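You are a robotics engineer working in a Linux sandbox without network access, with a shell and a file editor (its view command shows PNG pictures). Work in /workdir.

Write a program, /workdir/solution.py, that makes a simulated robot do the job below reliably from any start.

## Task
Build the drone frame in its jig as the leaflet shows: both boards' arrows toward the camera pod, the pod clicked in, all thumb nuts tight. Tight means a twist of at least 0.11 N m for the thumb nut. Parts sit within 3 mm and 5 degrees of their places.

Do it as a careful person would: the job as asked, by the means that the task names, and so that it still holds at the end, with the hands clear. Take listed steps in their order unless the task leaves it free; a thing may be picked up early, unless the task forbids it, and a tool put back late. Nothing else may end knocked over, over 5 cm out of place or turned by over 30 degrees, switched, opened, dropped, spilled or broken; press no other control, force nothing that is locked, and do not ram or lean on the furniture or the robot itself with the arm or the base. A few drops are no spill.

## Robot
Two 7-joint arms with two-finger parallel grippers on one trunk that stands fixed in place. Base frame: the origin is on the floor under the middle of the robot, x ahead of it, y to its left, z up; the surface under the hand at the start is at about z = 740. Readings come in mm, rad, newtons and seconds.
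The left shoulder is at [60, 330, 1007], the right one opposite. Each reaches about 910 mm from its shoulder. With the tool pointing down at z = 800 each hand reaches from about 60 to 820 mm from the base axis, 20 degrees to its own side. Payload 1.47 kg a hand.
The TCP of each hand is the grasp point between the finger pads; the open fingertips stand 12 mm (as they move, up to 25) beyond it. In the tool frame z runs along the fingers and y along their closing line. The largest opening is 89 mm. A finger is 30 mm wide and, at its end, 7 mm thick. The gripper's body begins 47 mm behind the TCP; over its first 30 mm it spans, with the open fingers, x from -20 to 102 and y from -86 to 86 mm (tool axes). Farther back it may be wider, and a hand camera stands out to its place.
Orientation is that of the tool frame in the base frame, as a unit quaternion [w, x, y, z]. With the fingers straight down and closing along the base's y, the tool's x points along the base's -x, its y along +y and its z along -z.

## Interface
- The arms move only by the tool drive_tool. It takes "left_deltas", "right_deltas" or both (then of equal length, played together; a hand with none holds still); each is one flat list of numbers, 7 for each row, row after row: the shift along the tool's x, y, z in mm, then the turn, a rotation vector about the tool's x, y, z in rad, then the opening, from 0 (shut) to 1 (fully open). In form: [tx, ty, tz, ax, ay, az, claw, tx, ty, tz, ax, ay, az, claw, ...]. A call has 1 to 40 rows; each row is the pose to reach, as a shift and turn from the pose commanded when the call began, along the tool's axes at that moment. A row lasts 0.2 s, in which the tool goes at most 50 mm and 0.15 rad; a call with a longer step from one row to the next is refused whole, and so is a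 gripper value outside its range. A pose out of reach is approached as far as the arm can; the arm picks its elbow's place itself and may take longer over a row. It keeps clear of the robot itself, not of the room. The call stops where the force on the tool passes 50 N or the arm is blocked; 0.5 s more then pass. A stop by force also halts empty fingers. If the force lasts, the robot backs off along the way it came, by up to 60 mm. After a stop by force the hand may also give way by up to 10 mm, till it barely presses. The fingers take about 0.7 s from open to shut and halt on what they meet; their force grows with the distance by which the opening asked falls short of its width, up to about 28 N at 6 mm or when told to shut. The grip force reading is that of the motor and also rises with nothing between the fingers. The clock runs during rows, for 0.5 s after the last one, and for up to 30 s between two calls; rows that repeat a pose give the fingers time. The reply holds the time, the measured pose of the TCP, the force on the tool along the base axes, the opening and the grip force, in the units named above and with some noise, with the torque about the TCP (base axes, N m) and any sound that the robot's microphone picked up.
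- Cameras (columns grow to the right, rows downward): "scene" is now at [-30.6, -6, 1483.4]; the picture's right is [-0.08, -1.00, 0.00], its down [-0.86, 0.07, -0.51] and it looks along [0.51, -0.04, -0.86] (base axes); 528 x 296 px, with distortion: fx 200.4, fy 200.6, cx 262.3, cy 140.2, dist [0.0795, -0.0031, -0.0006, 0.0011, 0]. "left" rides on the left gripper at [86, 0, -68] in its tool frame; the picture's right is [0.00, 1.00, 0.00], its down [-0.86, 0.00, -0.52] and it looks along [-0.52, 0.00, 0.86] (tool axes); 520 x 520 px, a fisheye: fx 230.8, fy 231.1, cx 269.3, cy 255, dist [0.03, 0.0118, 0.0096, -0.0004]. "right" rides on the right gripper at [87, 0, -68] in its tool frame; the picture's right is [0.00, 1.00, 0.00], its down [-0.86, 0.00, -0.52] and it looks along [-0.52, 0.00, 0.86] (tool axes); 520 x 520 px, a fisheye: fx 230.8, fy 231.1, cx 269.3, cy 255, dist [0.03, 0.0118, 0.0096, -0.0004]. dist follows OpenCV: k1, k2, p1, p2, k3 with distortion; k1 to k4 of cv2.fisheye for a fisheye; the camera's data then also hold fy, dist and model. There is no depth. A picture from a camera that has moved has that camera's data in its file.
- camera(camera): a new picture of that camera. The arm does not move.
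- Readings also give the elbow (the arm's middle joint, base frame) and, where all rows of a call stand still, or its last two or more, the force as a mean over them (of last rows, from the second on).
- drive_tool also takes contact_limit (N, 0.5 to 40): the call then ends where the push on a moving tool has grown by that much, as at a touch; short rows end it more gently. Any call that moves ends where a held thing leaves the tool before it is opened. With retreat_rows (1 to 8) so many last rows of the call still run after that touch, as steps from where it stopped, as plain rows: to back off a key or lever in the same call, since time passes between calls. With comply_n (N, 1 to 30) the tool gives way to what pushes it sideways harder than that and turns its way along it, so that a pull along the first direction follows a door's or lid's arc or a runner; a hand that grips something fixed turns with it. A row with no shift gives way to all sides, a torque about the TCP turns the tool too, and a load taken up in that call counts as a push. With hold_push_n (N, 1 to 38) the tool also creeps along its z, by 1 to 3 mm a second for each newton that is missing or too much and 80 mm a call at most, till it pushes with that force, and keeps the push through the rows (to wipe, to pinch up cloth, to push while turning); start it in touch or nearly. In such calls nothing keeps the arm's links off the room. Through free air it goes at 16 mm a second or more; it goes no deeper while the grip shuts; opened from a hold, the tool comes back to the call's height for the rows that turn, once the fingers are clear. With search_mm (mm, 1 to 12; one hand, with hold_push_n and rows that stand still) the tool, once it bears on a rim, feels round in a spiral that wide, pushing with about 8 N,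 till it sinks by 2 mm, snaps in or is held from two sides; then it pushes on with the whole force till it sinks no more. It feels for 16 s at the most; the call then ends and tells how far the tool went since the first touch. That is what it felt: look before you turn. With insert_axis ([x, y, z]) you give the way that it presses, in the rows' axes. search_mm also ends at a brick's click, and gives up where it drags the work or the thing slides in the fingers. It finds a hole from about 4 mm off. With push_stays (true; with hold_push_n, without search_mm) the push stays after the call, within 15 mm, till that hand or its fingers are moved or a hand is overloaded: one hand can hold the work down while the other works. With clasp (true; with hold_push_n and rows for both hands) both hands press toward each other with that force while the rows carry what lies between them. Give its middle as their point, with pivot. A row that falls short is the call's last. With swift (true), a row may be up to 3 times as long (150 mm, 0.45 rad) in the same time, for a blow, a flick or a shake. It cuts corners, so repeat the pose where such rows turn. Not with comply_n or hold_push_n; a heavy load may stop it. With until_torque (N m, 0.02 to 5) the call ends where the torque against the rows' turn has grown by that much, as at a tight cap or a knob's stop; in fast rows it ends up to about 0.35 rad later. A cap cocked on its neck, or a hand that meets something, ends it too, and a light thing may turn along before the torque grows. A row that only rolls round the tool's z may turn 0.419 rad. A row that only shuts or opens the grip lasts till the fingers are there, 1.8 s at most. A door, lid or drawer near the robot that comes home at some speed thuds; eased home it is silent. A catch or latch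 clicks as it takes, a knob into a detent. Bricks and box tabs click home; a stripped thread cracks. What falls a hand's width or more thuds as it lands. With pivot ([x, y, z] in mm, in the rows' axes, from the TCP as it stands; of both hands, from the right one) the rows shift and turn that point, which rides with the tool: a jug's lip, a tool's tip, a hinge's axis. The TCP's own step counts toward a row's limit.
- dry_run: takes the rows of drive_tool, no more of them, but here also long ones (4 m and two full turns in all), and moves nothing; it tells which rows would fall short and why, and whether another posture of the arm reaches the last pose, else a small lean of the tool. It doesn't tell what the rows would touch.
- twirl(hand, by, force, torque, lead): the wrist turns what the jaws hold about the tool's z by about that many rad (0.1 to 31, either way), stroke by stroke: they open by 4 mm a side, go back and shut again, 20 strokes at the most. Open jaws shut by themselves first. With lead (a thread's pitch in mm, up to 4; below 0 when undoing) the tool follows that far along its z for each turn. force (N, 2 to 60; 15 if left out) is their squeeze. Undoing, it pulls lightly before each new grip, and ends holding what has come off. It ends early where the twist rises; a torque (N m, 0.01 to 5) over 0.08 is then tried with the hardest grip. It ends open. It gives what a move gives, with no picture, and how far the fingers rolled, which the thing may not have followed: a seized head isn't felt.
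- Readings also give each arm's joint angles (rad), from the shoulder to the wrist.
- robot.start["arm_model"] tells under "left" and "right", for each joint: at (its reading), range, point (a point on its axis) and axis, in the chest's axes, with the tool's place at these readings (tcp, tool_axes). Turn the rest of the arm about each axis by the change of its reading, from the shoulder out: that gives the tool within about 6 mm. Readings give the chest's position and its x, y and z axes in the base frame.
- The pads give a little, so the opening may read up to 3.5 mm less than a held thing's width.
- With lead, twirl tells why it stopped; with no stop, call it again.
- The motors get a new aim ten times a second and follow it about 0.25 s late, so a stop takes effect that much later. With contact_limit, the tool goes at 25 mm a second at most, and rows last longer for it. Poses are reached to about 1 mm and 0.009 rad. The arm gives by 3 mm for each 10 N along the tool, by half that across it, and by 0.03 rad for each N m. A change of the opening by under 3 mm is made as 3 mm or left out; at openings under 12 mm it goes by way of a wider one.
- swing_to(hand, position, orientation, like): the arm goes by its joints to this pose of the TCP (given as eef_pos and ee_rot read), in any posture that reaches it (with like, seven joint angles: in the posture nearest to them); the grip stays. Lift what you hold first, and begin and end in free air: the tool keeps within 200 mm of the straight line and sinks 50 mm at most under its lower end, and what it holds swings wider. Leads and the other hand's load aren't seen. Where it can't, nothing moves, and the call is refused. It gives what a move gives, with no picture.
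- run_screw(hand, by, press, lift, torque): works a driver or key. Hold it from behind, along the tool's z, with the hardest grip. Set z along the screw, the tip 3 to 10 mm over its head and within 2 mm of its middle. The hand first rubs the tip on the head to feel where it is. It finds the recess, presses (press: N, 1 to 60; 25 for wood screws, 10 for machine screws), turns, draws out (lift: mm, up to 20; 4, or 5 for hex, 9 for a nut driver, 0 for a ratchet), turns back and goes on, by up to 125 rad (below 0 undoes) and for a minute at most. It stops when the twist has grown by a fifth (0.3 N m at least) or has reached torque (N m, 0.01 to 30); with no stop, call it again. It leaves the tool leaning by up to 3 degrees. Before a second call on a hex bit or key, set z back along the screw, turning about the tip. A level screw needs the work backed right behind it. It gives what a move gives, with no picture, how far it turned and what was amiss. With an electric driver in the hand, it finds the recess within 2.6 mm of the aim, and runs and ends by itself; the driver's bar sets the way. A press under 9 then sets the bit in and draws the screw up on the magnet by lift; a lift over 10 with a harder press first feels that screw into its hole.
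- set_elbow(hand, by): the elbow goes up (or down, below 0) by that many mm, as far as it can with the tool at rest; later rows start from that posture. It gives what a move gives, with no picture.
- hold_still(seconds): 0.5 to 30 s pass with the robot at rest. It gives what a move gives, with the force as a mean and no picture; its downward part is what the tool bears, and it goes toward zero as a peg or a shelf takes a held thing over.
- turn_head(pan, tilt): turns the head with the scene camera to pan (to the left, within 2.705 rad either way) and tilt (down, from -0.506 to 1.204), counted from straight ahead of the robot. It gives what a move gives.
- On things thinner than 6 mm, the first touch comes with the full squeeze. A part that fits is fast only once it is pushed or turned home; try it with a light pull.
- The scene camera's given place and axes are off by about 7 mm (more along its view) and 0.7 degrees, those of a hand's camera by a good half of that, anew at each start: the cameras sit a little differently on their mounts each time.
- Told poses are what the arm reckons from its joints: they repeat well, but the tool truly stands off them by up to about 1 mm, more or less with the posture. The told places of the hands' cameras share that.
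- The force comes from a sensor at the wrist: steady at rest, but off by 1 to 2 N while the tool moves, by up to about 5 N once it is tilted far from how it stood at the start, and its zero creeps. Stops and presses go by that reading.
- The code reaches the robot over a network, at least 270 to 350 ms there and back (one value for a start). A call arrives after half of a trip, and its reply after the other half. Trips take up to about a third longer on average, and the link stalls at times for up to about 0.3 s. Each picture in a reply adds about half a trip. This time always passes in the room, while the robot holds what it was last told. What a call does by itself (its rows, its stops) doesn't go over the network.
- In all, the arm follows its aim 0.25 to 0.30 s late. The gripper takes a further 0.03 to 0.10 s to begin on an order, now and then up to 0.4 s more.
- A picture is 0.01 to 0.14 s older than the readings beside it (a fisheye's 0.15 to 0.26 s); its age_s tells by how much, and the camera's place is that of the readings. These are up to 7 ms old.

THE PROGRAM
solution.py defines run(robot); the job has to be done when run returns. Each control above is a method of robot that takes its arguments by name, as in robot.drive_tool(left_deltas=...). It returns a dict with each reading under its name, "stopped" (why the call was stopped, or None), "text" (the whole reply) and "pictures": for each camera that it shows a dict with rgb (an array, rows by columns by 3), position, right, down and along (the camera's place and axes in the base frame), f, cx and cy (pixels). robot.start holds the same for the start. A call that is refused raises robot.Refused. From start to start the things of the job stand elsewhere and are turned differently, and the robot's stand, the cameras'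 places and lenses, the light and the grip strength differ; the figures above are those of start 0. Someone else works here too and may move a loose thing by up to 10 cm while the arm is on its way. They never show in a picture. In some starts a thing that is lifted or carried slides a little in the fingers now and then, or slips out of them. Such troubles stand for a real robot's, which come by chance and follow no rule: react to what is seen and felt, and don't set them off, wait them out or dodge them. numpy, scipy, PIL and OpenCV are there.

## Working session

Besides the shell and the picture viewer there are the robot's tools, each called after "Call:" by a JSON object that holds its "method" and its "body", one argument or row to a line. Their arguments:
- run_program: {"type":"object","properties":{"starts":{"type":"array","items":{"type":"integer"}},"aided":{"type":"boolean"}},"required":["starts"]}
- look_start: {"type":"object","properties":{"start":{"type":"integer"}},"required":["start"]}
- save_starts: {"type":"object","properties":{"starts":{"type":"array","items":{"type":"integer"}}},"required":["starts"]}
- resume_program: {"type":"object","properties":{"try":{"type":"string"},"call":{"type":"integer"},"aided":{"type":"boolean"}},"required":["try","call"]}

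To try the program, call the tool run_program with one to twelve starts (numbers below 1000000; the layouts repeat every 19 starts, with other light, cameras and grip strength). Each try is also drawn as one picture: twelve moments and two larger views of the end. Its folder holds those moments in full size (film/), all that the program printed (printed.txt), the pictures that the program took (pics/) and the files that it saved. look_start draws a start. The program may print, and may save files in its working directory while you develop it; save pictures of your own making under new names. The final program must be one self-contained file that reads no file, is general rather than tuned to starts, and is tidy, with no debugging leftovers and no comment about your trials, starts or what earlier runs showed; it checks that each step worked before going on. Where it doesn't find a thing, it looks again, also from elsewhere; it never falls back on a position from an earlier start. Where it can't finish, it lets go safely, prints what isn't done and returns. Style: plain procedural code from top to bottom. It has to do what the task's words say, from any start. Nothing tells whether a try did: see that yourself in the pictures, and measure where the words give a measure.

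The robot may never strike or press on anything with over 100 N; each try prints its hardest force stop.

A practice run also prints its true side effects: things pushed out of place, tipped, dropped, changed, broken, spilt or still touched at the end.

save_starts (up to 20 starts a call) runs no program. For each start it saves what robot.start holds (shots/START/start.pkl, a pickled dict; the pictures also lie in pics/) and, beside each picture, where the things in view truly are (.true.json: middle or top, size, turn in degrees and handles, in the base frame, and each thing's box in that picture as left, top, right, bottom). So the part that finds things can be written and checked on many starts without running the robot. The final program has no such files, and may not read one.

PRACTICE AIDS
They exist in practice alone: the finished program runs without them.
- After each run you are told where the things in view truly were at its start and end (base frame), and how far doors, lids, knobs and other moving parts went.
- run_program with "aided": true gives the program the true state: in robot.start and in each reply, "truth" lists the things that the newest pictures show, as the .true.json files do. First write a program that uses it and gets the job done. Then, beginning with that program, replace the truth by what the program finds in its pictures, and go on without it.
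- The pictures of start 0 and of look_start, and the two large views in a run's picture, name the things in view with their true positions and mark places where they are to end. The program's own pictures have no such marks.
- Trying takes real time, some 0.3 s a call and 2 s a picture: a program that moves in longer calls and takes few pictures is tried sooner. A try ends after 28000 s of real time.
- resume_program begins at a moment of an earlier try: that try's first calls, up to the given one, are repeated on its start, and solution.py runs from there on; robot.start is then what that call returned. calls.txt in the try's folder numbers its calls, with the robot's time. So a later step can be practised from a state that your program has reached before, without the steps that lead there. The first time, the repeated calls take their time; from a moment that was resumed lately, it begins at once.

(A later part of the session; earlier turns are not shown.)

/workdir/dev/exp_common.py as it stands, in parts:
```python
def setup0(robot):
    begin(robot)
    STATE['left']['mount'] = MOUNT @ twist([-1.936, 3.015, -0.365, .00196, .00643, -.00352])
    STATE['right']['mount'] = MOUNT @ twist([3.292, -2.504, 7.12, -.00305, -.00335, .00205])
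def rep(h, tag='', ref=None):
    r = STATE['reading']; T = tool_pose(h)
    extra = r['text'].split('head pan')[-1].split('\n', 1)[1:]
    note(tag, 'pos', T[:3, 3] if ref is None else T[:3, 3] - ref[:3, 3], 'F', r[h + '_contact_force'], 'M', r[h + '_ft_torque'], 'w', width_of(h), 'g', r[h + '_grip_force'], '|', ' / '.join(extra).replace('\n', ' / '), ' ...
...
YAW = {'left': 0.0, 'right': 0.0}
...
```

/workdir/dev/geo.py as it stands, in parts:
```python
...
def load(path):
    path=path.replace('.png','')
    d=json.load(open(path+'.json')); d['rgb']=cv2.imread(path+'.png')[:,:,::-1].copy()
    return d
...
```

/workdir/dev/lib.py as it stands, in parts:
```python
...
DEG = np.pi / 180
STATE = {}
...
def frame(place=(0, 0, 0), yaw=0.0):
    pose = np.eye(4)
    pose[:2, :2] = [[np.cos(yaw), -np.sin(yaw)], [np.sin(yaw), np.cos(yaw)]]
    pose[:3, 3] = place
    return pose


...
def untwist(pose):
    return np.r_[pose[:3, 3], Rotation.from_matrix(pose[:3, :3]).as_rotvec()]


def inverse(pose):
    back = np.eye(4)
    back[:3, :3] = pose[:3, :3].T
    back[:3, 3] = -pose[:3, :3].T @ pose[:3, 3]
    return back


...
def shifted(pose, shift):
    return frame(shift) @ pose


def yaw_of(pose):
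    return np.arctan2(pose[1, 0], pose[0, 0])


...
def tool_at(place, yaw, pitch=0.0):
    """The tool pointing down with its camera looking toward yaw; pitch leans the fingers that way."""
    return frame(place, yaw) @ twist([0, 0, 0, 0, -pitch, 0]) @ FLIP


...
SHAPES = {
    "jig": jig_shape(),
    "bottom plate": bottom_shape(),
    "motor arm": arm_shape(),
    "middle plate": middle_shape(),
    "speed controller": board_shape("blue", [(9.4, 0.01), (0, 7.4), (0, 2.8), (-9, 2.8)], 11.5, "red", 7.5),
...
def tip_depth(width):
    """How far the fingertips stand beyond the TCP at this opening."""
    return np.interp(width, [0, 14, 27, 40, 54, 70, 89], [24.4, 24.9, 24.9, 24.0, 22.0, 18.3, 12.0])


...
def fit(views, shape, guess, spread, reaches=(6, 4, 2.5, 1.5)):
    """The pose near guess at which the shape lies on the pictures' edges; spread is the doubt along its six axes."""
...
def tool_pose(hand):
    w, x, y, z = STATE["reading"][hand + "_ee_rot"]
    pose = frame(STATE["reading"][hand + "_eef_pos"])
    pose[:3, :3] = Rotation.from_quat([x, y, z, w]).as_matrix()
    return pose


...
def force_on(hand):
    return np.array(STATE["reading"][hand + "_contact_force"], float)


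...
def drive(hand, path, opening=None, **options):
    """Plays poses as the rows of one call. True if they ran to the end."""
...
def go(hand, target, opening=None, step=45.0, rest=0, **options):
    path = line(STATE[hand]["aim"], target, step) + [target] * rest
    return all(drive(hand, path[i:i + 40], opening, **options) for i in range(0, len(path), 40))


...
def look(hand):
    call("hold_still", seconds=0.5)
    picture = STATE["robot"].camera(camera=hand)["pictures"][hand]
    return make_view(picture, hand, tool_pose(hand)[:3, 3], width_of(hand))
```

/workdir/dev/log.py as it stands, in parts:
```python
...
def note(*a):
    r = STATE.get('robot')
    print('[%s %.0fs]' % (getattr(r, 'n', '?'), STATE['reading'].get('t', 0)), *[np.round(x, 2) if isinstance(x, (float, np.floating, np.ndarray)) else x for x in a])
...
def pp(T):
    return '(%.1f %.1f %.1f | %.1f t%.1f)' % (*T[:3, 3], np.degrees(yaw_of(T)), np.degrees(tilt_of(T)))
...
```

```bash
cd /workdir; cat dev/s4_motion.py dev/exp_common.py dev/exp.py dev/log.py dev/mkexp.sh dev/pr.sh dev/viz.py dev/view.py
```

```text
# ---------------------------------------------------------------- moving

OPEN = 88.7                     # the largest opening


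def begin(robot):
    STATE.clear()
    STATE.update(robot=robot, reading=robot.start)
    for hand in HANDS:
        STATE[hand] = {"aim": tool_pose(hand), "opening": min(OPEN, width_of(hand)), "mount": MOUNT.copy()}


def call(name, **arguments):
    STATE["reading"] = getattr(STATE["robot"], name)(**arguments)
    return STATE["reading"]


def tool_pose(hand):
    w, x, y, z = STATE["reading"][hand + "_ee_rot"]
    pose = frame(STATE["reading"][hand + "_eef_pos"])
    pose[:3, :3] = Rotation.from_quat([x, y, z, w]).as_matrix()
    return pose


def width_of(hand):
    return STATE["reading"][hand + "_gripper_width"]


def force_on(hand):
    return np.array(STATE["reading"][hand + "_contact_force"], float)


def rows_for(start, path, opening):
    back = inverse(start)
    return [float(value) for pose in path for value in (*untwist(back @ pose), np.clip(opening / OPEN, 0, 1))]


def drive(hand, path, opening=None, **options):
    """Plays poses as the rows of one call. True if they ran to the end."""
    arm = STATE[hand]
    arm["opening"] = arm["opening"] if opening is None else opening
    start = arm["aim"]
    reply = call("drive_tool", **{hand + "_deltas": rows_for(start, path, arm["opening"])}, **options)
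    arm["aim"] = path[-1]
    if reply["stopped"] or "hold_push_n" in options or "comply_n" in options:
        arm["aim"] = tool_pose(hand)
    return not reply["stopped"]


def line(start, end, step):
    """Poses from start to end, the short way round, at most step mm apart."""
    turn = untwist(inverse(start) @ end)[3:]
    count = int(max(1, np.ceil(np.linalg.norm(end[:3, 3] - start[:3, 3]) / step), np.ceil(np.linalg.norm(turn) / 0.14)))
    path = [start @ twist(np.r_[0, 0, 0, turn * i / count]) for i in range(1, count + 1)]
    for i, pose in enumerate(path):
        pose[:3, 3] = start[:3, 3] + (end[:3, 3] - start[:3, 3]) * (i + 1) / count
    return path


def go(hand, target, opening=None, step=45.0, rest=0, **options):
    path = line(STATE[hand]["aim"], target, step) + [target] * rest
    return all(drive(hand, path[i:i + 40], opening, **options) for i in range(0, len(path), 40))


def settle(hand, target, within=0.3, tries=4):
    """Trims the aim until the tool reads as standing at target."""
    for _ in range(tries):
        now = tool_pose(hand)
        off = untwist(inverse(now) @ target)
        if np.linalg.norm(off[:3]) < within and np.linalg.norm(off[3:]) < 0.004:
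            break
        STATE[hand]["aim"] = now
        go(hand, target, rest=2)


def look(hand):
    call("hold_still", seconds=0.5)
    picture = STATE["robot"].camera(camera=hand)["pictures"][hand]
    return make_view(picture, hand, tool_pose(hand)[:3, 3], width_of(hand))


def setup0(robot):
    begin(robot)
    STATE['left']['mount'] = MOUNT @ twist([-1.936, 3.015, -0.365, .00196, .00643, -.00352])
    STATE['right']['mount'] = MOUNT @ twist([3.292, -2.504, 7.12, -.00305, -.00335, .00205])
def rep(h, tag='', ref=None):
    r = STATE['reading']; T = tool_pose(h)
    extra = r['text'].split('head pan')[-1].split('\n', 1)[1:]
    note(tag, 'pos', T[:3, 3] if ref is None else T[:3, 3] - ref[:3, 3], 'F', r[h + '_contact_force'], 'M', r[h + '_ft_torque'], 'w', width_of(h), 'g', r[h + '_grip_force'], '|', ' / '.join(extra).replace('\n', ' / '), '|' , [l for l in r['text'].split('\n') if 'sound' in l or 'heard' in l])
def turn_to(h, target, via_yaw=None, **kw):
    if via_yaw is not None:
        mid = tool_at((STATE[h]['aim'][:3, 3] + target[:3, 3]) / 2, via_yaw); go(h, mid, **kw)
    go(h, target, **kw)
def pick0(h, kind, guess, grip, opening, squeeze, spread=(3, 3, 3, .01, .01, .1)):
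    g = guess @ grip
    go(h, shifted(g, (0, 0, 90)), opening=60); v1 = look(h)
    go(h, shifted(g, (0, 0, 45))); v2 = look(h)
    P = fit([v1, v2], SHAPES[kind], guess, spread); note(kind, pp(P), agreement([v1, v2], SHAPES[kind], P))
    P = frame(P[:3, 3], yaw_of(P))
    g = P @ grip
    go(h, shifted(g, (0, 0, 15)), opening=opening, rest=2); settle(h, shifted(g, (0, 0, 15)))
    go(h, g, step=5, contact_limit=6, rest=1); rep(h, 'down', g)
    go(h, STATE[h]['aim'], opening=squeeze, rest=2); rep(h, 'shut', g)
    held = inverse(tool_pose(h)) @ P
    go(h, shifted(g, (0, 0, 20)), step=10); go(h, shifted(g, (0, 0, 90)), step=30); rep(h, 'up', g)
    v = look(h)
    H = fit([v], SHAPES[kind], v['tool'] @ held, [1, 1, .3, .005, .01, .02])
    note('in hand', untwist(inverse(v['tool'] @ held) @ H) * [1, 1, 1, 1e3, 1e3, 1e3], agreement([v], SHAPES[kind], H))
    return inverse(v['tool']) @ H
def rehold(h, kind, held):
    v = look(h)
    H = fit([v], SHAPES[kind], v['tool'] @ held, [1, 1, .3, .005, .01, .02])
    J = fit([v], SHAPES['jig'], STATE[h]['jig'], [1, 1, .2, 0, 0, .01])
    note('in hand', untwist(inverse(v['tool'] @ held) @ H) * [1, 1, 1, 1e3, 1e3, 1e3], agreement([v], SHAPES[kind], H), 'jig', pp(J))
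    return inverse(v['tool']) @ H
def jig0(h, yaws):
    vs = []
    for yaw in yaws:
        go(h, tool_at((430, 0, 850), yaw * DEG)); vs.append(look(h))
    J = fit(vs, SHAPES['jig'], frame((430, 0, 753), np.pi / 2), [3, 3, 3, 0, 0, .05])
    B = fit(vs, SHAPES['bottom plate'], J, [3, 3, 0, 0, 0, .05])
    note('jig', pp(J), pp(B)); STATE[h]['jig'] = J
    return J

YAW = {'left': 0.0, 'right': 0.0}
def fly(h, place, yaw, opening=None, step=45):
    a = STATE[h]['aim']; y0 = YAW[h]; place = np.array(place, float)
    n = int(max(1, np.ceil(np.linalg.norm(place - a[:3, 3]) / step), np.ceil(abs(yaw - y0) / 0.14)))
    path = [tool_at(a[:3, 3] + (place - a[:3, 3]) * i / n, y0 + (yaw - y0) * i / n) for i in range(1, n + 1)]
    for i in range(0, n, 20):
        drive(h, path[i:i + 20], opening)
    YAW[h] = yaw
def near(yaw, ref):
    return ref + wrap(yaw - ref)
def tyaw(T):
    return yaw_of(T @ FLIP)
def pick1(h, kind, guess, grip, opening, ref, squeeze=0, spread=(3, 3, 3, .01, .01, .1)):
    g = guess @ grip; y = near(tyaw(g), ref * DEG)
    fly(h, [g[0, 3], g[1, 3], 865], y, 70); v1 = look(h)
    fly(h, g[:3, 3] + [0, 0, 50], y); v2 = look(h)
    P = fit([v1, v2], SHAPES[kind], guess, spread); note(kind, pp(P), agreement([v1, v2], SHAPES[kind], P))
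    P = frame(P[:3, 3], yaw_of(P)); g = P @ grip
    go(h, shifted(g, (0, 0, 12)), opening=opening, rest=2)
    go(h, g, step=5, contact_limit=6, rest=1); rep(h, 'down', g)
    go(h, STATE[h]['aim'], opening=squeeze); rep(h, 'shut', g)
    held = inverse(tool_pose(h)) @ P
    drive(h, line(g, shifted(g, (0, 0, 16)), 8) + line(shifted(g, (0, 0, 16)), frame((0, 0, 865 - g[2, 3])) @ g, 30))
    v = look(h)
    sp = np.array([1, 1, .3, .005, .01, .02]) * (np.array(spread) > 0)
    H = fit([v], SHAPES[kind], v['tool'] @ held, sp)
    note('in hand', untwist(inverse(v['tool'] @ held) @ H) * [1, 1, 1, 1e3, 1e3, 1e3], agreement([v], SHAPES[kind], H))
    return inverse(v['tool']) @ H
def place1(h, kind, held, seat, ref, clear, opening, stop=0.5, push=False):
    goal = seat @ inverse(held); y = near(tyaw(goal), ref * DEG)
    fly(h, [goal[0, 3], goal[1, 3], 865], y, step=35)
    go(h, shifted(goal, (0, 0, clear + 3)), step=20)
    v = look(h); H = fit([v], SHAPES[kind], v['tool'] @ held, [1, 1, .3, .005, .01, .02])
    note('over', untwist(inverse(v['tool'] @ held) @ H) * [1, 1, 1, 1e3, 1e3, 1e3], agreement([v], SHAPES[kind], H)); rep(h, 'over', goal)
    go(h, shifted(goal, (0, 0, stop)), step=4, contact_limit=8, rest=1); rep(h, 'in', goal)
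    if push:
        go(h, STATE[h]['aim'], rest=10, hold_push_n=15); rep(h, 'push 15', goal)
        go(h, STATE[h]['aim'], rest=10, hold_push_n=30); rep(h, 'push 30', goal)
    if opening is None:
        return goal
    go(h, STATE[h]['aim'], opening=opening); rep(h, 'open', goal)
    go(h, shifted(goal, (0, 0, 865 - goal[2, 3])), step=20)
    v = look(h); P = fit([v], SHAPES[kind], seat, [2, 2, .3, .003, .003, .05]); note('seated', untwist(inverse(seat) @ P) * [1, 1, 1, 1e3, 1e3, 1e3], agreement([v], SHAPES[kind], P))
def run(robot):
    setup0(robot)
    fly('right', (400, -420, 950), 0)
    h = 'left'
    J = frame((429.6, -0.2, 752.9), 90.2 * DEG)
    grip = tool_at((72, 0, 0.8 + tip_depth(13)), 0)
    for guess, ref, a, pref in [(frame((398, 198, 753), 0), 0, 225, -30), (frame((398, 314, 753), 0), 0, -45, 45), (frame((398, 372, 753), 0), 0, 135, 225), (frame((568.3, 296.2, 740), -73 * DEG), 287, 45, 135)]:
        held = pick1(h, 'motor arm', guess, grip, 26, ref)
        place1(h, 'motor arm', held, J @ frame((0, 0, 0), a * DEG) @ frame((INNER, 0, 0)), pref, 50, 24)
    held = pick1(h, 'middle plate', frame((318, 215, 753), 90 * DEG), tool_at((0, 0, -0.5 + tip_depth(55)), 0), 66, 90)
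    place1(h, 'middle plate', held, J @ frame((0, 0, 6)), 90, 45, 64)
    fly(h, (400, 400, 950), 90 * DEG)
    h = 'right'
    J = frame((430.5, -0.3, 753.2), 89.9 * DEG)
    held = pick1(h, 'speed controller', frame((318, -210, 753), 90 * DEG), tool_at((0, 0, 1 + tip_depth(41)), np.pi), 54, -90)
    place1(h, 'speed controller', held, J @ frame((0, 0, 9)), -90, 23, 50)
    held = pick1(h, 'flight controller', frame((318, -292, 753), 90 * DEG), tool_at((0, 0, 1 + tip_depth(38)), np.pi), 52, -90)
    place1(h, 'flight controller', held, J @ frame((0, 0, 17)), -90, 15, 48)
    held = pick1(h, 'camera pod', frame((386, -219, 745.5), -67 * DEG), tool_at((0, 0, 10 + tip_depth(35)), 0), 50, -67, spread=(3, 3, .3, .001, .001, .1))
    place1(h, 'camera pod', held, J @ frame((78, 0, 0)), -270, 12, 46, stop=-1, push=True)
    for p, a in [((508, -143), 45), ((554, -316), 135), ((587, -167), 225), ((607, -214), 315)]:
        held = pick1(h, 'spacer', frame((*p, 740), 0), tool_at((0, 0, 10 + tip_depth(11)), 0), 26, 0, spread=(3, 3, 1, 0, 0, 0))
        place1(h, 'spacer', held, frame(carry(J, (*polar(OUTER, a * DEG), 9)), (-90 if a < 0 else 0) * DEG), 0, 42, 20)
    fly(h, (400, -400, 950), 0)
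    h = 'left'
    J = frame((429.6, -0.2, 752.9), 90.2 * DEG)
    held = pick1(h, 'top plate', frame((318, 351, 753), 90 * DEG), tool_at((0, 0, -2 + tip_depth(55)), 0), 66, 90)
    place1(h, 'top plate', held, J @ frame((0, 0, 37)), 90, 14, 64)
    fly(h, (400, 400, 950), 90 * DEG)
    h = 'right'
    J = frame((430.5, -0.3, 753.2), 89.9 * DEG)
    held = pick1(h, 'thumb nut', frame((420, -277, 745.5), -90 * DEG), tool_at((0, 0, 2 + tip_depth(16)), 0), 28, -90, spread=(3, 3, 1, 0, 0, 0))
    goal = place1(h, 'thumb nut', held, frame(carry(J, (*polar(OUTER, 225 * DEG), 40)), -90 * DEG), -90, 12, None)
    note(untwist(held))


import pickle as _pickle, time as _time
np.set_printoptions(precision=2, suppress=True, linewidth=200)
_LOG = []
class _Logged:
    def __init__(self, robot):
        self._r = robot; self.start = robot.start; self.Refused = robot.Refused; self.n = 0
    def __getattr__(self, name):
        def f(**kw):
            import sys
            fr = sys._getframe(1); stack = []
            while fr is not None and len(stack) < 9:
                stack.append(fr.f_code.co_name); fr = fr.f_back
            try:
                r = getattr(self._r, name)(**kw)
            except self._r.Refused as e:
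                _LOG.append(dict(name=name, kw=kw, refused=str(e), stack=stack)); raise
            self.n += 1
            e = dict(name=name, kw=kw, stack=stack, n=self.n, reply={k: v for k, v in r.items() if k != 'pictures'})
            if name == 'camera':
                h = kw['camera']; p = dict(r['pictures'][h])
                p['png'] = cv2.imencode('.png', np.ascontiguousarray(p.pop('rgb')), [cv2.IMWRITE_PNG_COMPRESSION, 1])[1]
                e['picture'] = p
                if h in STATE:
                    e['place'] = tool_pose(h)[:3, 3]; e['width'] = width_of(h); e['mount'] = STATE[h]['mount'].copy()
                    e['jig'] = STATE[h].get('jig')
            _LOG.append(e)
            return r
        return f
def note(*a):
    r = STATE.get('robot')
    print('[%s %.0fs]' % (getattr(r, 'n', '?'), STATE['reading'].get('t', 0)), *[np.round(x, 2) if isinstance(x, (float, np.floating, np.ndarray)) else x for x in a])
def keep(**kw):
    _LOG.append(dict(name='keep', n=STATE['robot'].n, **kw))
def pp(T):
    return '(%.1f %.1f %.1f | %.1f t%.1f)' % (*T[:3, 3], np.degrees(yaw_of(T)), np.degrees(tilt_of(T)))
_run = run
def run(robot):
    t = _time.time()
    try:
        _run(_Logged(robot))
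    finally:
        _pickle.dump(_LOG, open('log.pkl', 'wb'))
        print('real %.0f s' % (_time.time() - t))
cd /workdir; cat dev/s1_head.py dev/s2_shapes.py dev/s3_vision.py dev/s4_motion.py > dev/lib.py; cat dev/lib.py dev/exp_common.py dev/exp.py dev/log.py > solution.py
#!/bin/sh
sed -E 's/stopped in row ([0-9]+) \([a-z]+ hand\): the force on the tool changed by as much as was asked; the commanded pose now lies on the row.s line, as far along as the tool got/TOUCH\1/g; s/np.float64\(([0-9.]{1,4})[0-9]*\)/\1/g' $1/printed.txt | cut -c1-${2:-260}
import cv2, numpy as np
def draw(L, view, items, crop=None, sc=3, reach=2.0):
    im=np.clip(view['rgb'],0,255).astype(np.uint8)[:,:,::-1]
    allp=[]
    im=cv2.resize(im,None,fx=sc,fy=sc,interpolation=cv2.INTER_CUBIC)
    for kind,pose in items:
        sh=L.SHAPES[kind] if isinstance(kind,str) else kind
        e=L.find_edges(view,sh,pose,reach)
        if not len(e['point']): continue
        p=L.project(view,L.carry(pose,e['point'])); m=np.abs(L.misfit(view,e,pose)); allp.append(p)
        for q,f,mm in zip(p,e['found'],m):
            cv2.circle(im,tuple(np.round((q+0.5)*sc-0.5).astype(int)),1,(0,255,0) if f and mm<0.9 else (0,0,255),-1)
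    if crop and allp:
        p=np.vstack(allp); c=(p.min(0)+p.max(0))/2; c=np.clip(c,crop/2,520-crop/2)
        x,y=((c-crop/2)*sc).astype(int); im=im[y:y+int(crop*sc),x:x+int(crop*sc)]
    return im
def sheet(ims,cols,out,size=None):
    if size: ims=[cv2.resize(i,(size,size),interpolation=cv2.INTER_AREA) for i in ims]
    H=max(i.shape[0] for i in ims); W=max(i.shape[1] for i in ims)
    ims=[np.pad(i,((0,H-i.shape[0]),(0,W-i.shape[1]),(0,0))) for i in ims]
    while len(ims)%cols: ims.append(ims[0]*0)
    cv2.imwrite(out,np.vstack([np.hstack(ims[i:i+cols]) for i in range(0,len(ims),cols)]))
import sys, cv2, numpy as np
# usage: view.py out scale cols files...   (file may have :x0,y0,x1,y1 crop and :r for 180 rotate)
out, sc, cols = sys.argv[1], float(sys.argv[2]), int(sys.argv[3])
ims=[]
for f in sys.argv[4:]:
    parts=f.split(':')
    im=cv2.imread(parts[0])
    for p in parts[1:]:
        if p=='r': im=im[::-1,::-1]
        else:
            x0,y0,x1,y1=map(int,p.split(',')); im=im[y0:y1,x0:x1]
    im=cv2.resize(im,None,fx=sc,fy=sc,interpolation=cv2.INTER_CUBIC if sc>1 else cv2.INTER_AREA)
    cv2.putText(im,parts[0].split('/')[-1][:-4],(3,14),0,0.45,(0,255,255),1)
    ims.append(im)
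H=max(i.shape[0] for i in ims); W=max(i.shape[1] for i in ims)
ims=[np.pad(i,((0,H-i.shape[0]),(0,W-i.shape[1]),(0,0))) for i in ims]
while len(ims)%cols: ims.append(ims[0]*0)
cv2.imwrite(out,np.vstack([np.hstack(ims[i:i+cols]) for i in range(0,len(ims),cols)]))
```

```bash
cd /workdir; ls runs/007_start0 runs/007_start0/pics runs/007_start0/film; sed -n 95,135p runs/007_start0/calls.txt | cut -c1-220
```

```text
runs/007_start0:
calls.txt
film
film.png
log.pkl
pics
printed.txt
solution.py

runs/007_start0/film:
00_0s.png
01_16s.png
02_37s.png
03_55s.png
04_75s.png
05_92s.png
06_111s.png
07_131s.png
08_155s.png
09_184s.png
10_218s.png
11_245s.png

runs/007_start0/pics:
000_left.json
000_left.png
000_right.json
000_right.png
000_scene.json
000_scene.png
005_left.json
005_left.png
008_left.json
008_left.png
016_left.json
016_left.png
021_left.json
021_left.png
027_left.json
027_left.png
031_left.json
031_left.png
034_left.json
034_left.png
042_left.json
042_left.png
047_left.json
047_left.png
053_left.json
053_left.png
057_left.json
057_left.png
060_left.json
060_left.png
068_left.json
068_left.png
075_left.json
075_left.png
081_left.json
081_left.png
085_left.json
085_left.png
088_left.json
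088_left.png
096_left.json
096_left.png
101_left.json
101_left.png
107_left.json
107_left.png
111_left.json
111_left.png
114_left.json
114_left.png
121_left.json
121_left.png
126_left.json
126_left.png
131_left.json
131_left.png
136_right.json
136_right.png
139_right.json
139_right.png
146_right.json
146_right.png
151_right.json
151_right.png
157_right.json
157_right.png
160_right.json
160_right.png
163_right.json
163_right.png
170_right.json
170_right.png
175_right.json
175_right.png
180_right.json
180_right.png
184_right.json
184_right.png
187_right.json
187_right.png
194_right.json
194_right.png
95 146.5 s drive_tool
96 148.3 s drive_tool
97 149.7 s hold_still
98 150.0 s camera
99 152.6 s drive_tool
100 153.8 s drive_tool
101 155.2 s hold_still
102 155.5 s camera
103 157.4 s drive_tool
104 158.8 s drive_tool
105 160.3 s drive_tool
106 161.6 s hold_still
107 162.0 s camera
108 165.1 s drive_tool
109 168.4 s drive_tool
110 169.7 s hold_still
111 170.0 s camera
112 171.3 s drive_tool
113 172.7 s hold_still
114 173.1 s camera
115 174.8 s drive_tool
116 176.5 s drive_tool
117 177.9 s drive_tool
118 180.0 s drive_tool
119 181.4 s hold_still
120 181.7 s camera
121 184.2 s drive_tool
122 185.8 s drive_tool
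123 187.1 s hold_still
124 187.5 s camera
125 190.2 s drive_tool
126 192.1 s drive_tool
127 193.8 s drive_tool
128 195.2 s hold_still
129 195.5 s camera
130 198.0 s drive_tool
131 199.4 s hold_still
132 199.7 s camera
133 200.9 s drive_tool
134 202.3 s hold_still
135 202.6 s camera
```

View /workdir/runs/007_start0/film.png

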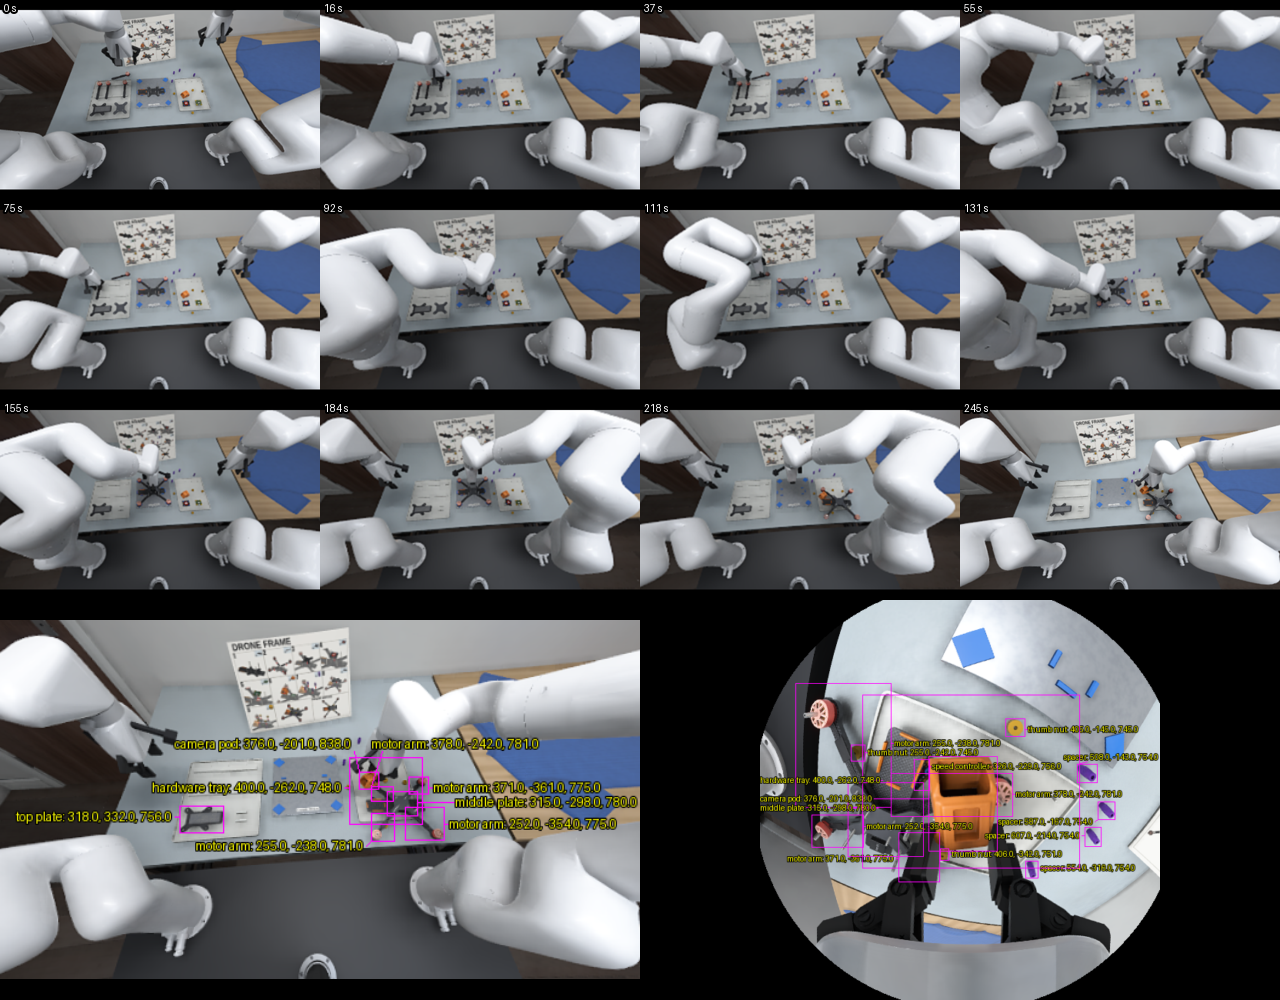

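```bash
cd /workdir; P=runs/007_start0/pics; python3 dev/view.py tmp/a.png 0.75 4 $P/126_left.png $P/131_left.png $P/136_right.png $P/139_right.png $P/146_right.png $P/151_right.png $P/157_right.png $P/160_right.png $P/163_right.png $P/170_right.png $P/175_right.png $P/180_right.png; python3 - <<'E'
import pickle
L=pickle.load(open('runs/007_start0/log.pkl','rb'))
for e in L:
    if e.get('n',0) in (103,104,105,117,118,119,121,122,125,126,127,130):
        r=e['reply']; h='right' if e['n']>108 else 'left'
        print(e['n'],e['name'],r[h+'_eef_pos'],r[h+'_gripper_width'],r[h+'_grip_force'],r[h+'_contact_force'],r['stopped'])
        print('   ',[l for l in r['text'].split('\n') if ':' not in l[:25] or 'sound' in l])
print([e for e in L if e.get('n')==118][0]['reply']['text'])
E
```

```text
103 drive_tool [430.4, -1.3, 823.1] 56.1 27.3 [-0.2, -0.2, -0.1] stopped in row 4 (left hand): the force on the tool changed by as much as was asked; the commanded pose now lies on the row's line, as far along as the tool got
    ["left joints allow a turn about the tool's z of: [2.094, -4.538]", "stopped in row 4 (left hand): the force on the tool changed by as much as was asked; the commanded pose now lies on the row's line, as far along as the tool got"]
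104 drive_tool [429.8, -1.2, 823.1] 64.5 0.2 [0.0, -0.1, -0.2] None
    ["left joints allow a turn about the tool's z of: [2.094, -4.538]"]
105 drive_tool [429.4, -0.4, 865.2] 64.5 0.1 [0.2, -0.1, -0.6] None
    ["left joints allow a turn about the tool's z of: [2.094, -4.538]"]
117 drive_tool [318.5, -210.2, 778.2] 41.2 28.1 [-0.3, -0.1, 0.6] None
    ["right joints allow a turn about the tool's z of: [4.189, -2.793]"]
118 drive_tool [318.4, -210.6, 864.9] 0.0 19.1 [0.0, -0.1, 0.2] stopped in row 5 (right hand): the held thing left the tool; the commanded pose is now the measured one
    ["right joints allow a turn about the tool's z of: [5.061, -2.793]", 'stopped in row 5 (right hand): the held thing left the tool; the commanded pose is now the measured one']
119 hold_still [318.4, -210.6, 864.8] 0.0 19.8 [-0.1, -0.1, 0.0] None
    []
121 drive_tool [431.4, 0.2, 864.6] 0.0 20.5 [0.0, -0.3, 0.1] None
    ["right joints allow a turn about the tool's z of: [4.538, -2.094]"]
122 drive_tool [432.1, -0.1, 812.8] 0.0 19.5 [-0.4, 0.4, 0.0] None
    ["right joints allow a turn about the tool's z of: [4.538, -2.269]"]
125 drive_tool [431.5, -0.1, 787.4] 0.0 20.3 [-0.2, -0.1, 0.3] None
    ["right joints allow a turn about the tool's z of: [4.538, -2.967]"]
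126 drive_tool [432.2, -0.2, 786.7] 47.7 0.2 [-0.2, -0.4, -1.7] None
    ["right joints allow a turn about the tool's z of: [4.538, -2.967]"]
127 drive_tool [431.7, -0.7, 863.9] 48.4 0.1 [-0.1, -0.1, -2.9] None
    ["right joints allow a turn about the tool's z of: [4.538, -2.094]"]
130 drive_tool [317.4, -292.1, 863.2] 70.4 0.0 [0.3, 0.1, -2.7] None
    ["right joints allow a turn about the tool's z of: [5.411, -2.443]"]
t: 180.0
left_eef_pos: [398.5, 399.8, 951.4]
left_ee_rot: [-0.002, 0.708, -0.706, -0.001]
left_contact_force: [0.0, -0.3, -0.1]
left_ft_torque: [0.04, -0.01, -0.01]
left_gripper_width: 64.5
left_grip_force: 0.1
left_joint angles: [-2.189, 0.785, 2.175, 2.44, -0.656, 1.286, -1.199]
left_elbow: [-12.1, 507.2, 1235.0]
right_eef_pos: [318.4, -210.6, 864.9]
right_ee_rot: [0.001, 0.709, 0.705, 0.0]
right_contact_force: [0.0, -0.1, 0.2]
right_ft_torque: [0.03, 0.0, 0.01]
right_gripper_width: 0.0
right_grip_force: 19.1
right_joint angles: [0.963, -0.576, -0.562, 2.81, -0.391, 0.871, -0.827]
right_elbow: [13.1, -446.1, 1277.0]
right joints allow a turn about the tool's z of: [5.061, -2.793]
chest position: [0.1, -0.0, 1006.9]
chest axes: [[1.0, 0.0, 0.0], [0.0, 1.0, 0.0], [0.0, 0.0, 1.0]]
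head pan, tilt: [-0.084, 1.033]
stopped in row 5 (right hand): the held thing left the tool; the commanded pose is now the measured one
```

View /workdir/tmp/a.png

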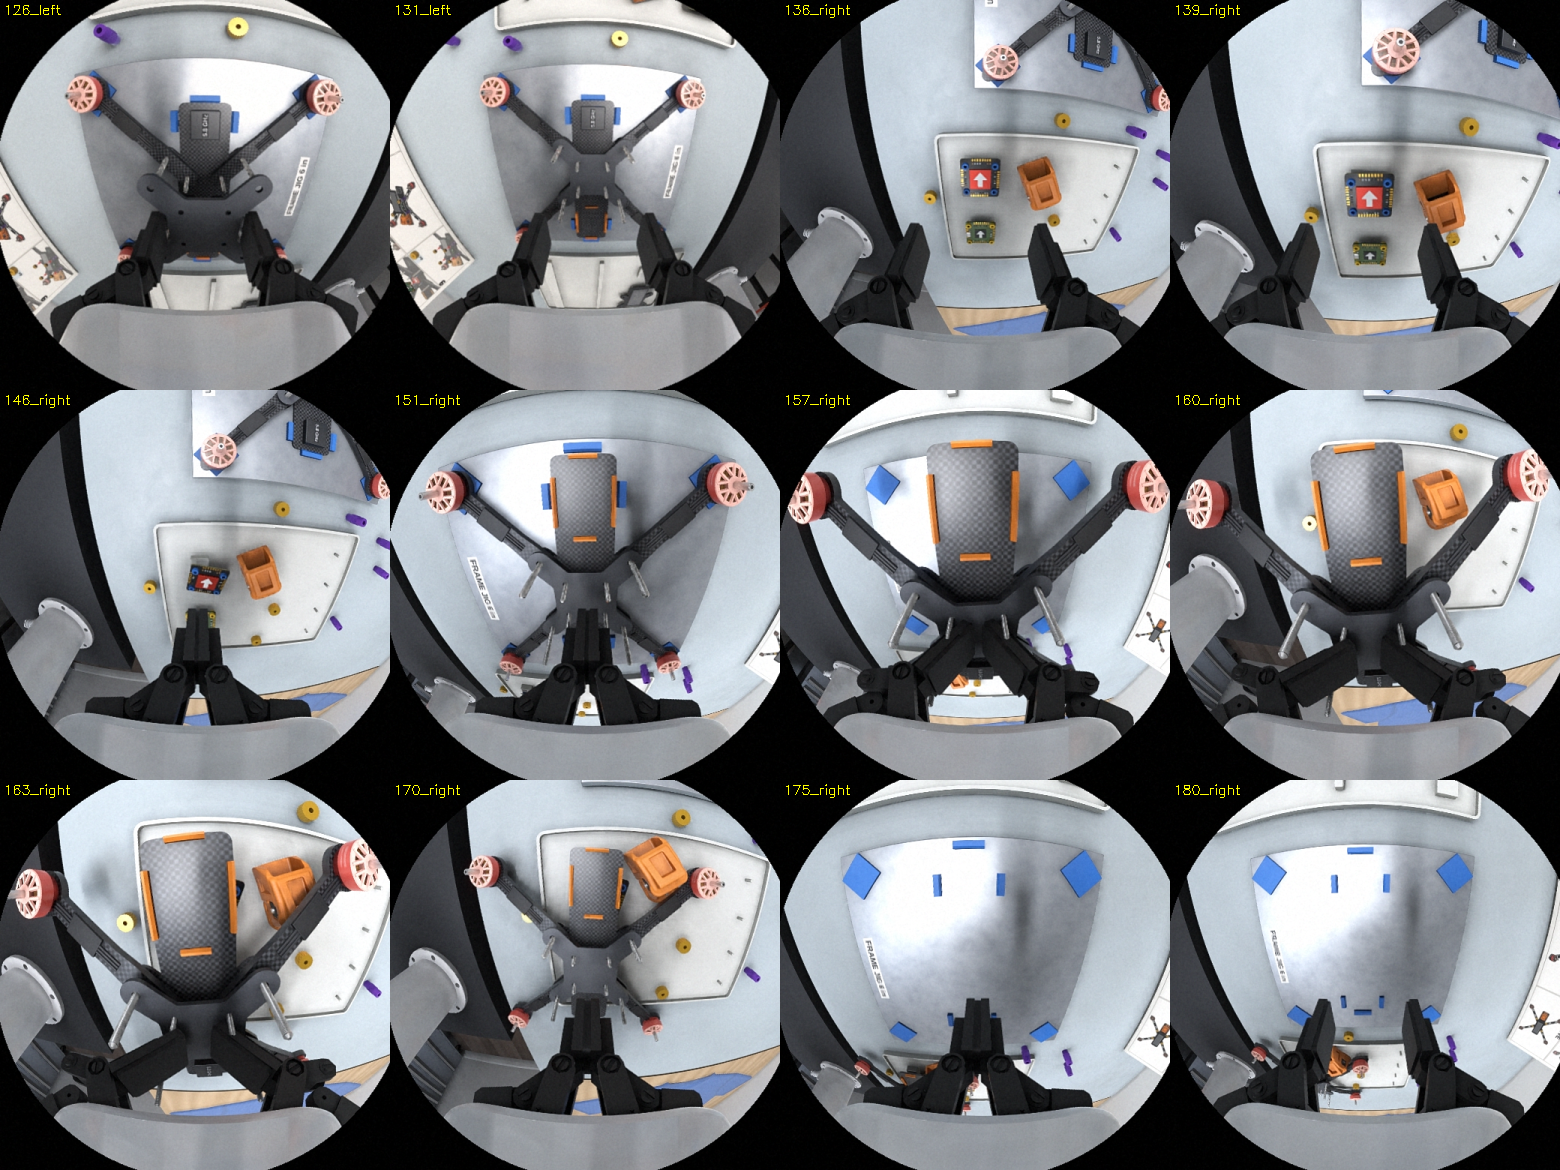

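```bash
cd /workdir; python3 - <<'E'
s=open('dev/exp.py').read()
i=s.index('def run(robot):')
open('dev/exp_base.py','w').write(s[:i]+'''
def probe(h, top, offsets, depth=8, limit=3):
    for dx, dy, da in offsets:
        T = frame(top[:3, 3] + [dx, dy, 0], da * DEG) @ frame(-top[:3, 3]) @ top
        go(h, T, step=10, rest=1)
        ok = go(h, shifted(T, (0, 0, -depth)), step=2, contact_limit=limit, rest=1)
        p = tool_pose(h); d = p @ inverse(top)
        note('probe', (dx, dy, da), 'IN ' if ok else 'hit', p[:3, 3] - top[:3, 3], 'yaw', np.degrees(yaw_of(d)), 'F', force_on(h), 'M', STATE['reading'][h + '_ft_torque'])
        go(h, T, step=10)
''')
open('dev/exp.py','w').write('''
def run(robot):
    setup0(robot)
    h = 'left'; YAW[h] = 90 * DEG
    J = frame((429.6, -0.2, 752.9), 90.2 * DEG)
    seat = J @ frame((0, 0, 6))
    held = inverse(tool_at((0, 0, -0.5 + tip_depth(55)), 0))
    v = look(h); H = fit([v], SHAPES['middle plate'], v['tool'] @ held, [1, 1, .5, .005, .01, .02])
    held = inverse(v['tool']) @ H
    goal = seat @ inverse(held)
    note(pp(H), pp(goal), pp(v['tool']))
    top = shifted(goal, (0, 0, 46))
    probe(h, top, [(0, 0, 0), (-.7, 0, 0), (-1.4, 0, 0), (-2.1, 0, 0), (.7, 0, 0), (1.4, 0, 0), (0, .7, 0), (0, 1.4, 0), (0, -.7, 0), (0, -1.4, 0), (0, 0, 1), (0, 0, -1), (0,0,0)])
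    v = look(h); H = fit([v], SHAPES['middle plate'], v['tool'] @ held, [1, 1, .5, .005, .01, .02])
    note(untwist(inverse(v['tool'] @ held) @ H))
''')
E
cat > dev/mkexp.sh <<'E'
cd /workdir; cat dev/s1_head.py dev/s2_shapes.py dev/s3_vision.py dev/s4_motion.py > dev/lib.py; cat dev/lib.py dev/exp_common.py dev/exp_base.py dev/exp.py dev/log.py > solution.py
E
sh dev/mkexp.sh
```

```text
(no output)
```

Call:
{"method": "resume_program", "body": {
  "try": "007_start0",
  "call": 101
}}

```text
start 0: the program ran to its end; ended at 215 s after 43 calls; force stops 0; side effects: none; picture: runs/008_start0/film.png
truly, at the start (base frame, mm): motor arm middle [459.0, 372.0, 772.0], turned 0.0 degrees; motor arm middle [459.0, 314.0, 772.0], turned 0.0 degrees; motor arm middle [586.0, 238.0, 759.0], turned -73.0 degrees; motor arm middle [459.0, 198.0, 772.0], turned 0.0 degrees; middle plate middle [318.0, 215.0, 755.0], turned -90.0 degrees; top plate middle [318.0, 332.0, 756.0], turned -90.0 degrees; speed controller middle [318.0, -210.0, 757.0], turned -90.0 degrees; flight controller middle [318.0, -292.0, 757.0], turned -90.0 degrees; spacer middle [554.0, -316.0, 754.0], turned -164.0 degrees; spacer middle [508.0, -143.0, 754.0], turned -92.0 degrees; spacer middle [587.0, -167.0, 754.0], turned -20.0 degrees; spacer middle [607.0, -214.0, 754.0], turned -113.0 degrees; thumb nut middle [255.0, -242.0, 745.0], turned -139.0 degrees; thumb nut middle [405.0, -145.0, 745.0], turned -20.0 degrees; thumb nut middle [420.0, -277.0, 751.0], turned 47.0 degrees; thumb nut middle [406.0, -342.0, 751.0], turned -34.0 degrees
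truly, at the end (base frame, mm): motor arm middle [372.0, -59.0, 772.0], turned -135.0 degrees; motor arm middle [488.0, 58.0, 772.0], turned 45.0 degrees; motor arm middle [371.0, 58.0, 772.0], turned 135.0 degrees; motor arm middle [488.0, -59.0, 772.0], turned -45.0 degrees; middle plate middle [429.0, -1.0, 760.0], turned -90.0 degrees; top plate middle [318.0, 332.0, 756.0], turned -90.0 degrees; speed controller middle [318.0, -210.0, 757.0], turned -90.0 degrees; flight controller middle [318.0, -292.0, 757.0], turned -90.0 degrees; spacer middle [554.0, -316.0, 754.0], turned -164.0 degrees; spacer middle [508.0, -143.0, 754.0], turned -92.0 degrees; spacer middle [587.0, -167.0, 754.0], turned -20.0 degrees; thumb nut middle [255.0, -242.0, 745.0], turned -139.0 degrees; thumb nut middle [405.0, -145.0, 745.0], turned -20.0 degrees; thumb nut middle [420.0, -277.0, 751.0], turned 47.0 degrees; thumb nut middle [406.0, -342.0, 751.0], turned -34.0 degrees; camera pod middle [386.0, -219.0, 766.0], turned 113.0 degrees
[2 156s] (429.8 -0.7 807.4 | 90.2 t0.3) (429.8 -0.6 780.6 | -89.5 t0.2) (430.1 -1.0 829.1 | -89.5 t0.2)
[4 161s] probe (0, 0, 0) IN  [ 0.06  0.15 -8.61] yaw -0.11 F [-0.1  0.  -0.3] M [0.0, -0.02, 0.0]
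[7 165s] probe (-0.7, 0, 0) IN  [-0.74 -0.35 -8.31] yaw -0.11 F [-0.2 -0.1  0. ] M [0.02, -0.03, -0.01]
[10 169s] probe (-1.4, 0, 0) IN  [-1.54  0.45 -8.41] yaw -0.1 F [ 0.  -0.1  0. ] M [0.01, -0.02, 0.0]
[13 174s] probe (-2.1, 0, 0) IN  [-1.94 -0.25 -8.01] yaw -0.1 F [-0.2 -0.3 -0.1] M [0.04, -0.03, 0.01]
[16 178s] probe (0.7, 0, 0) IN  [ 0.56 -0.35 -8.11] yaw -0.11 F [0. 0. 0.] M [0.0, 0.0, 0.01]
[19 182s] probe (1.4, 0, 0) IN  [ 1.66 -0.15 -7.91] yaw -0.11 F [ 0.3 -0.1  0. ] M [0.02, 0.04, 0.01]
[22 186s] probe (0, 0.7, 0) IN  [ 0.56  0.75 -8.41] yaw -0.11 F [ 0.1 -0.2 -0.1] M [0.02, 0.01, 0.01]
[25 190s] probe (0, 1.4, 0) IN  [-0.34  1.45 -8.01] yaw -0.11 F [ 0.   0.  -0.1] M [0.01, 0.0, 0.01]
[28 195s] probe (0, -0.7, 0) IN  [-0.44 -0.95 -8.31] yaw -0.11 F [ 0.2 -0.1 -0.4] M [0.01, 0.03, 0.01]
[31 199s] probe (0, -1.4, 0) IN  [ 0.16 -1.65 -7.71] yaw -0.11 F [ 0.1 -0.2 -0.2] M [0.04, 0.01, 0.01]
[34 203s] probe (0, 0, 1) IN  [-0.34 -0.45 -8.11] yaw 0.95 F [ 0.  -0.5 -0.1] M [0.08, 0.0, 0.0]
[37 207s] probe (0, 0, -1) IN  [ 0.26 -0.35 -7.91] yaw -0.83 F [ 0.1 -0.1 -0.4] M [0.0, 0.01, 0.01]
[40 212s] probe (0, 0, 0) IN  [-0.14 -0.05 -8.71] yaw 0.14 F [ 0.3  0.  -0.5] M [0.0, 0.04, 0.01]
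[43 214s] [ 0.58  0.22  0.3   0.   -0.01 -0.  ]
real 56 s
```

```bash
cd /workdir; sed -i "s/h = 'left'; YAW\[h\] = 90 \* DEG/h = 'left'; YAW[h] = -90 * DEG; STATE[h]['opening'] = 0/" dev/exp.py; sh dev/mkexp.sh
```

```text
(no output)
```

Call:
{"method": "resume_program", "body": {
  "try": "007_start0",
  "call": 101
}}

```text
start 0: the program ran to its end; ended at 213 s after 43 calls; force stops 0; side effects: kf middle is still touched; picture: runs/009_start0/film.png
truly, at the start (base frame, mm): motor arm middle [459.0, 372.0, 772.0], turned 0.0 degrees; motor arm middle [459.0, 314.0, 772.0], turned 0.0 degrees; motor arm middle [586.0, 238.0, 759.0], turned -73.0 degrees; motor arm middle [459.0, 198.0, 772.0], turned 0.0 degrees; middle plate middle [318.0, 215.0, 755.0], turned -90.0 degrees; top plate middle [318.0, 332.0, 756.0], turned -90.0 degrees; speed controller middle [318.0, -210.0, 757.0], turned -90.0 degrees; flight controller middle [318.0, -292.0, 757.0], turned -90.0 degrees; spacer middle [554.0, -316.0, 754.0], turned -164.0 degrees; spacer middle [508.0, -143.0, 754.0], turned -92.0 degrees; spacer middle [587.0, -167.0, 754.0], turned -20.0 degrees; spacer middle [607.0, -214.0, 754.0], turned -113.0 degrees; thumb nut middle [255.0, -242.0, 745.0], turned -139.0 degrees; thumb nut middle [405.0, -145.0, 745.0], turned -20.0 degrees; thumb nut middle [420.0, -277.0, 751.0], turned 47.0 degrees; thumb nut middle [406.0, -342.0, 751.0], turned -34.0 degrees
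truly, at the end (base frame, mm): motor arm middle [372.0, -59.0, 772.0], turned -135.0 degrees; motor arm middle [488.0, 58.0, 772.0], turned 45.0 degrees; motor arm middle [371.0, 58.0, 772.0], turned 135.0 degrees; motor arm middle [488.0, -58.0, 772.0], turned -45.0 degrees; middle plate middle [430.0, -1.0, 806.0], turned -90.0 degrees; top plate middle [318.0, 332.0, 756.0], turned -90.0 degrees; speed controller middle [318.0, -210.0, 757.0], turned -90.0 degrees; flight controller middle [318.0, -292.0, 757.0], turned -90.0 degrees; spacer middle [554.0, -316.0, 754.0], turned -164.0 degrees; spacer middle [508.0, -143.0, 754.0], turned -92.0 degrees; spacer middle [587.0, -167.0, 754.0], turned -20.0 degrees; thumb nut middle [255.0, -242.0, 745.0], turned -139.0 degrees; thumb nut middle [405.0, -145.0, 745.0], turned -20.0 degrees; thumb nut middle [420.0, -277.0, 751.0], turned 47.0 degrees; thumb nut middle [406.0, -342.0, 751.0], turned -34.0 degrees; camera pod middle [386.0, -219.0, 766.0], turned 113.0 degrees
[2 156s] (429.8 -0.7 807.4 | 90.2 t0.3) (429.8 -0.5 780.6 | -89.5 t0.2) (430.1 -1.0 829.1 | -89.5 t0.1)
[4 160s] probe (0, 0, 0) IN  [-0.14 -0.05 -8.21] yaw -0.02 F [ 0.  -0.1 -0.2] M [0.02, -0.01, 0.01]
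[7 165s] probe (-0.7, 0, 0) IN  [-0.64 -0.25 -7.91] yaw -0.02 F [-0.1  0.1 -0.2] M [-0.01, -0.03, 0.0]
[10 169s] probe (-1.4, 0, 0) IN  [-1.44  0.45 -8.61] yaw -0.02 F [ 0.2 -0.1 -0.5] M [0.02, 0.01, 0.0]
[13 173s] probe (-2.1, 0, 0) IN  [-1.84 -0.05 -7.71] yaw 0.14 F [ 2.4 -0.2  0.4] M [0.0, -0.08, 0.04]
[16 177s] probe (0.7, 0, 0) hit [ 0.86 -0.55 -2.71] yaw -0.02 F [-0.2 -0.1  0.3] M [-0.01, 0.02, -0.01]
[19 181s] probe (1.4, 0, 0) IN  [ 0.86  0.45 -8.21] yaw -0.02 F [ 0.  -0.2  0. ] M [0.03, 0.0, 0.0]
[22 186s] probe (0, 0.7, 0) IN  [-0.64  1.15 -8.01] yaw -0.02 F [-0.1 -0.3 -0.3] M [0.04, -0.01, 0.01]
[25 190s] probe (0, 1.4, 0) IN  [-0.64  1.55 -8.31] yaw -0.02 F [ 0.  -0.2 -0.1] M [0.01, -0.02, 0.01]
[28 194s] probe (0, -0.7, 0) hit [-0.34 -0.05 -3.01] yaw -0.02 F [ 0.  -0.2 -0.3] M [0.02, -0.01, 0.01]
[31 198s] probe (0, -1.4, 0) hit [ 0.66 -1.15 -2.21] yaw -0.02 F [ 0.1 -0.1  0.2] M [0.04, 0.05, 0.0]
[34 202s] probe (0, 0, 1) hit [-0.14 -0.15 -2.51] yaw 0.95 F [ 0.   0.2 -0.3] M [0.02, 0.0, 0.0]
[37 206s] probe (0, 0, -1) hit [-0.04  0.25 -3.01] yaw -0.51 F [ 0.2 -0.2 -0.2] M [0.03, 0.02, 0.0]
[40 210s] probe (0, 0, 0) hit [-0.64 -0.15 -3.51] yaw -0.43 F [-0.2  0.2 -0.1] M [-0.02, -0.01, 0.0]
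[43 212s] [ 0.07 -0.01 -0.07 -0.    0.   -0.  ]
real 107 s
```

```bash
cd /workdir; python3 - <<'E'
s=open('dev/exp.py').read()
i=s.index("    probe(h, top")
s=s[:i]+'''    probe(h, top, [(0.7, -0.7, 0), (1.5, -1.5, 0), (0, 0, 1.5), (-3, 0, 0), (2, 0, 0)], limit=18)
    for mode in (dict(hold_push_n=8, comply_n=1), dict(hold_push_n=8, search_mm=3), dict(hold_push_n=8)):
        for dx, dy, da in [(1.5, -1.5, 0), (0, -0.5, 2)]:
            T = frame(top[:3, 3] + [dx, dy, 0], da * DEG) @ frame(-top[:3, 3]) @ top
            go(h, T, step=10, rest=1)
            go(h, shifted(T, (0, 0, -6)), step=2, contact_limit=3, rest=1); rep(h, 'touch', top)
            try:
                drive(h, [STATE[h]['aim']] * 8, **mode); rep(h, str(mode), top); note('yaw', np.degrees(yaw_of(tool_pose(h) @ inverse(top))))
            except robot.Refused as e:
                note(mode, e)
            go(h, shifted(tool_pose(h), (0, 0, top[2, 3] - tool_pose(h)[2, 3])), step=10); rep(h, 'up', top)
    v = look(h); H = fit([v], SHAPES['middle plate'], v['tool'] @ held, [1, 1, .5, .005, .01, .02])
    note(untwist(inverse(v['tool'] @ held) @ H))
'''
open('dev/exp.py','w').write(s)
E
sh dev/mkexp.sh
```

```text
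(no output)
```

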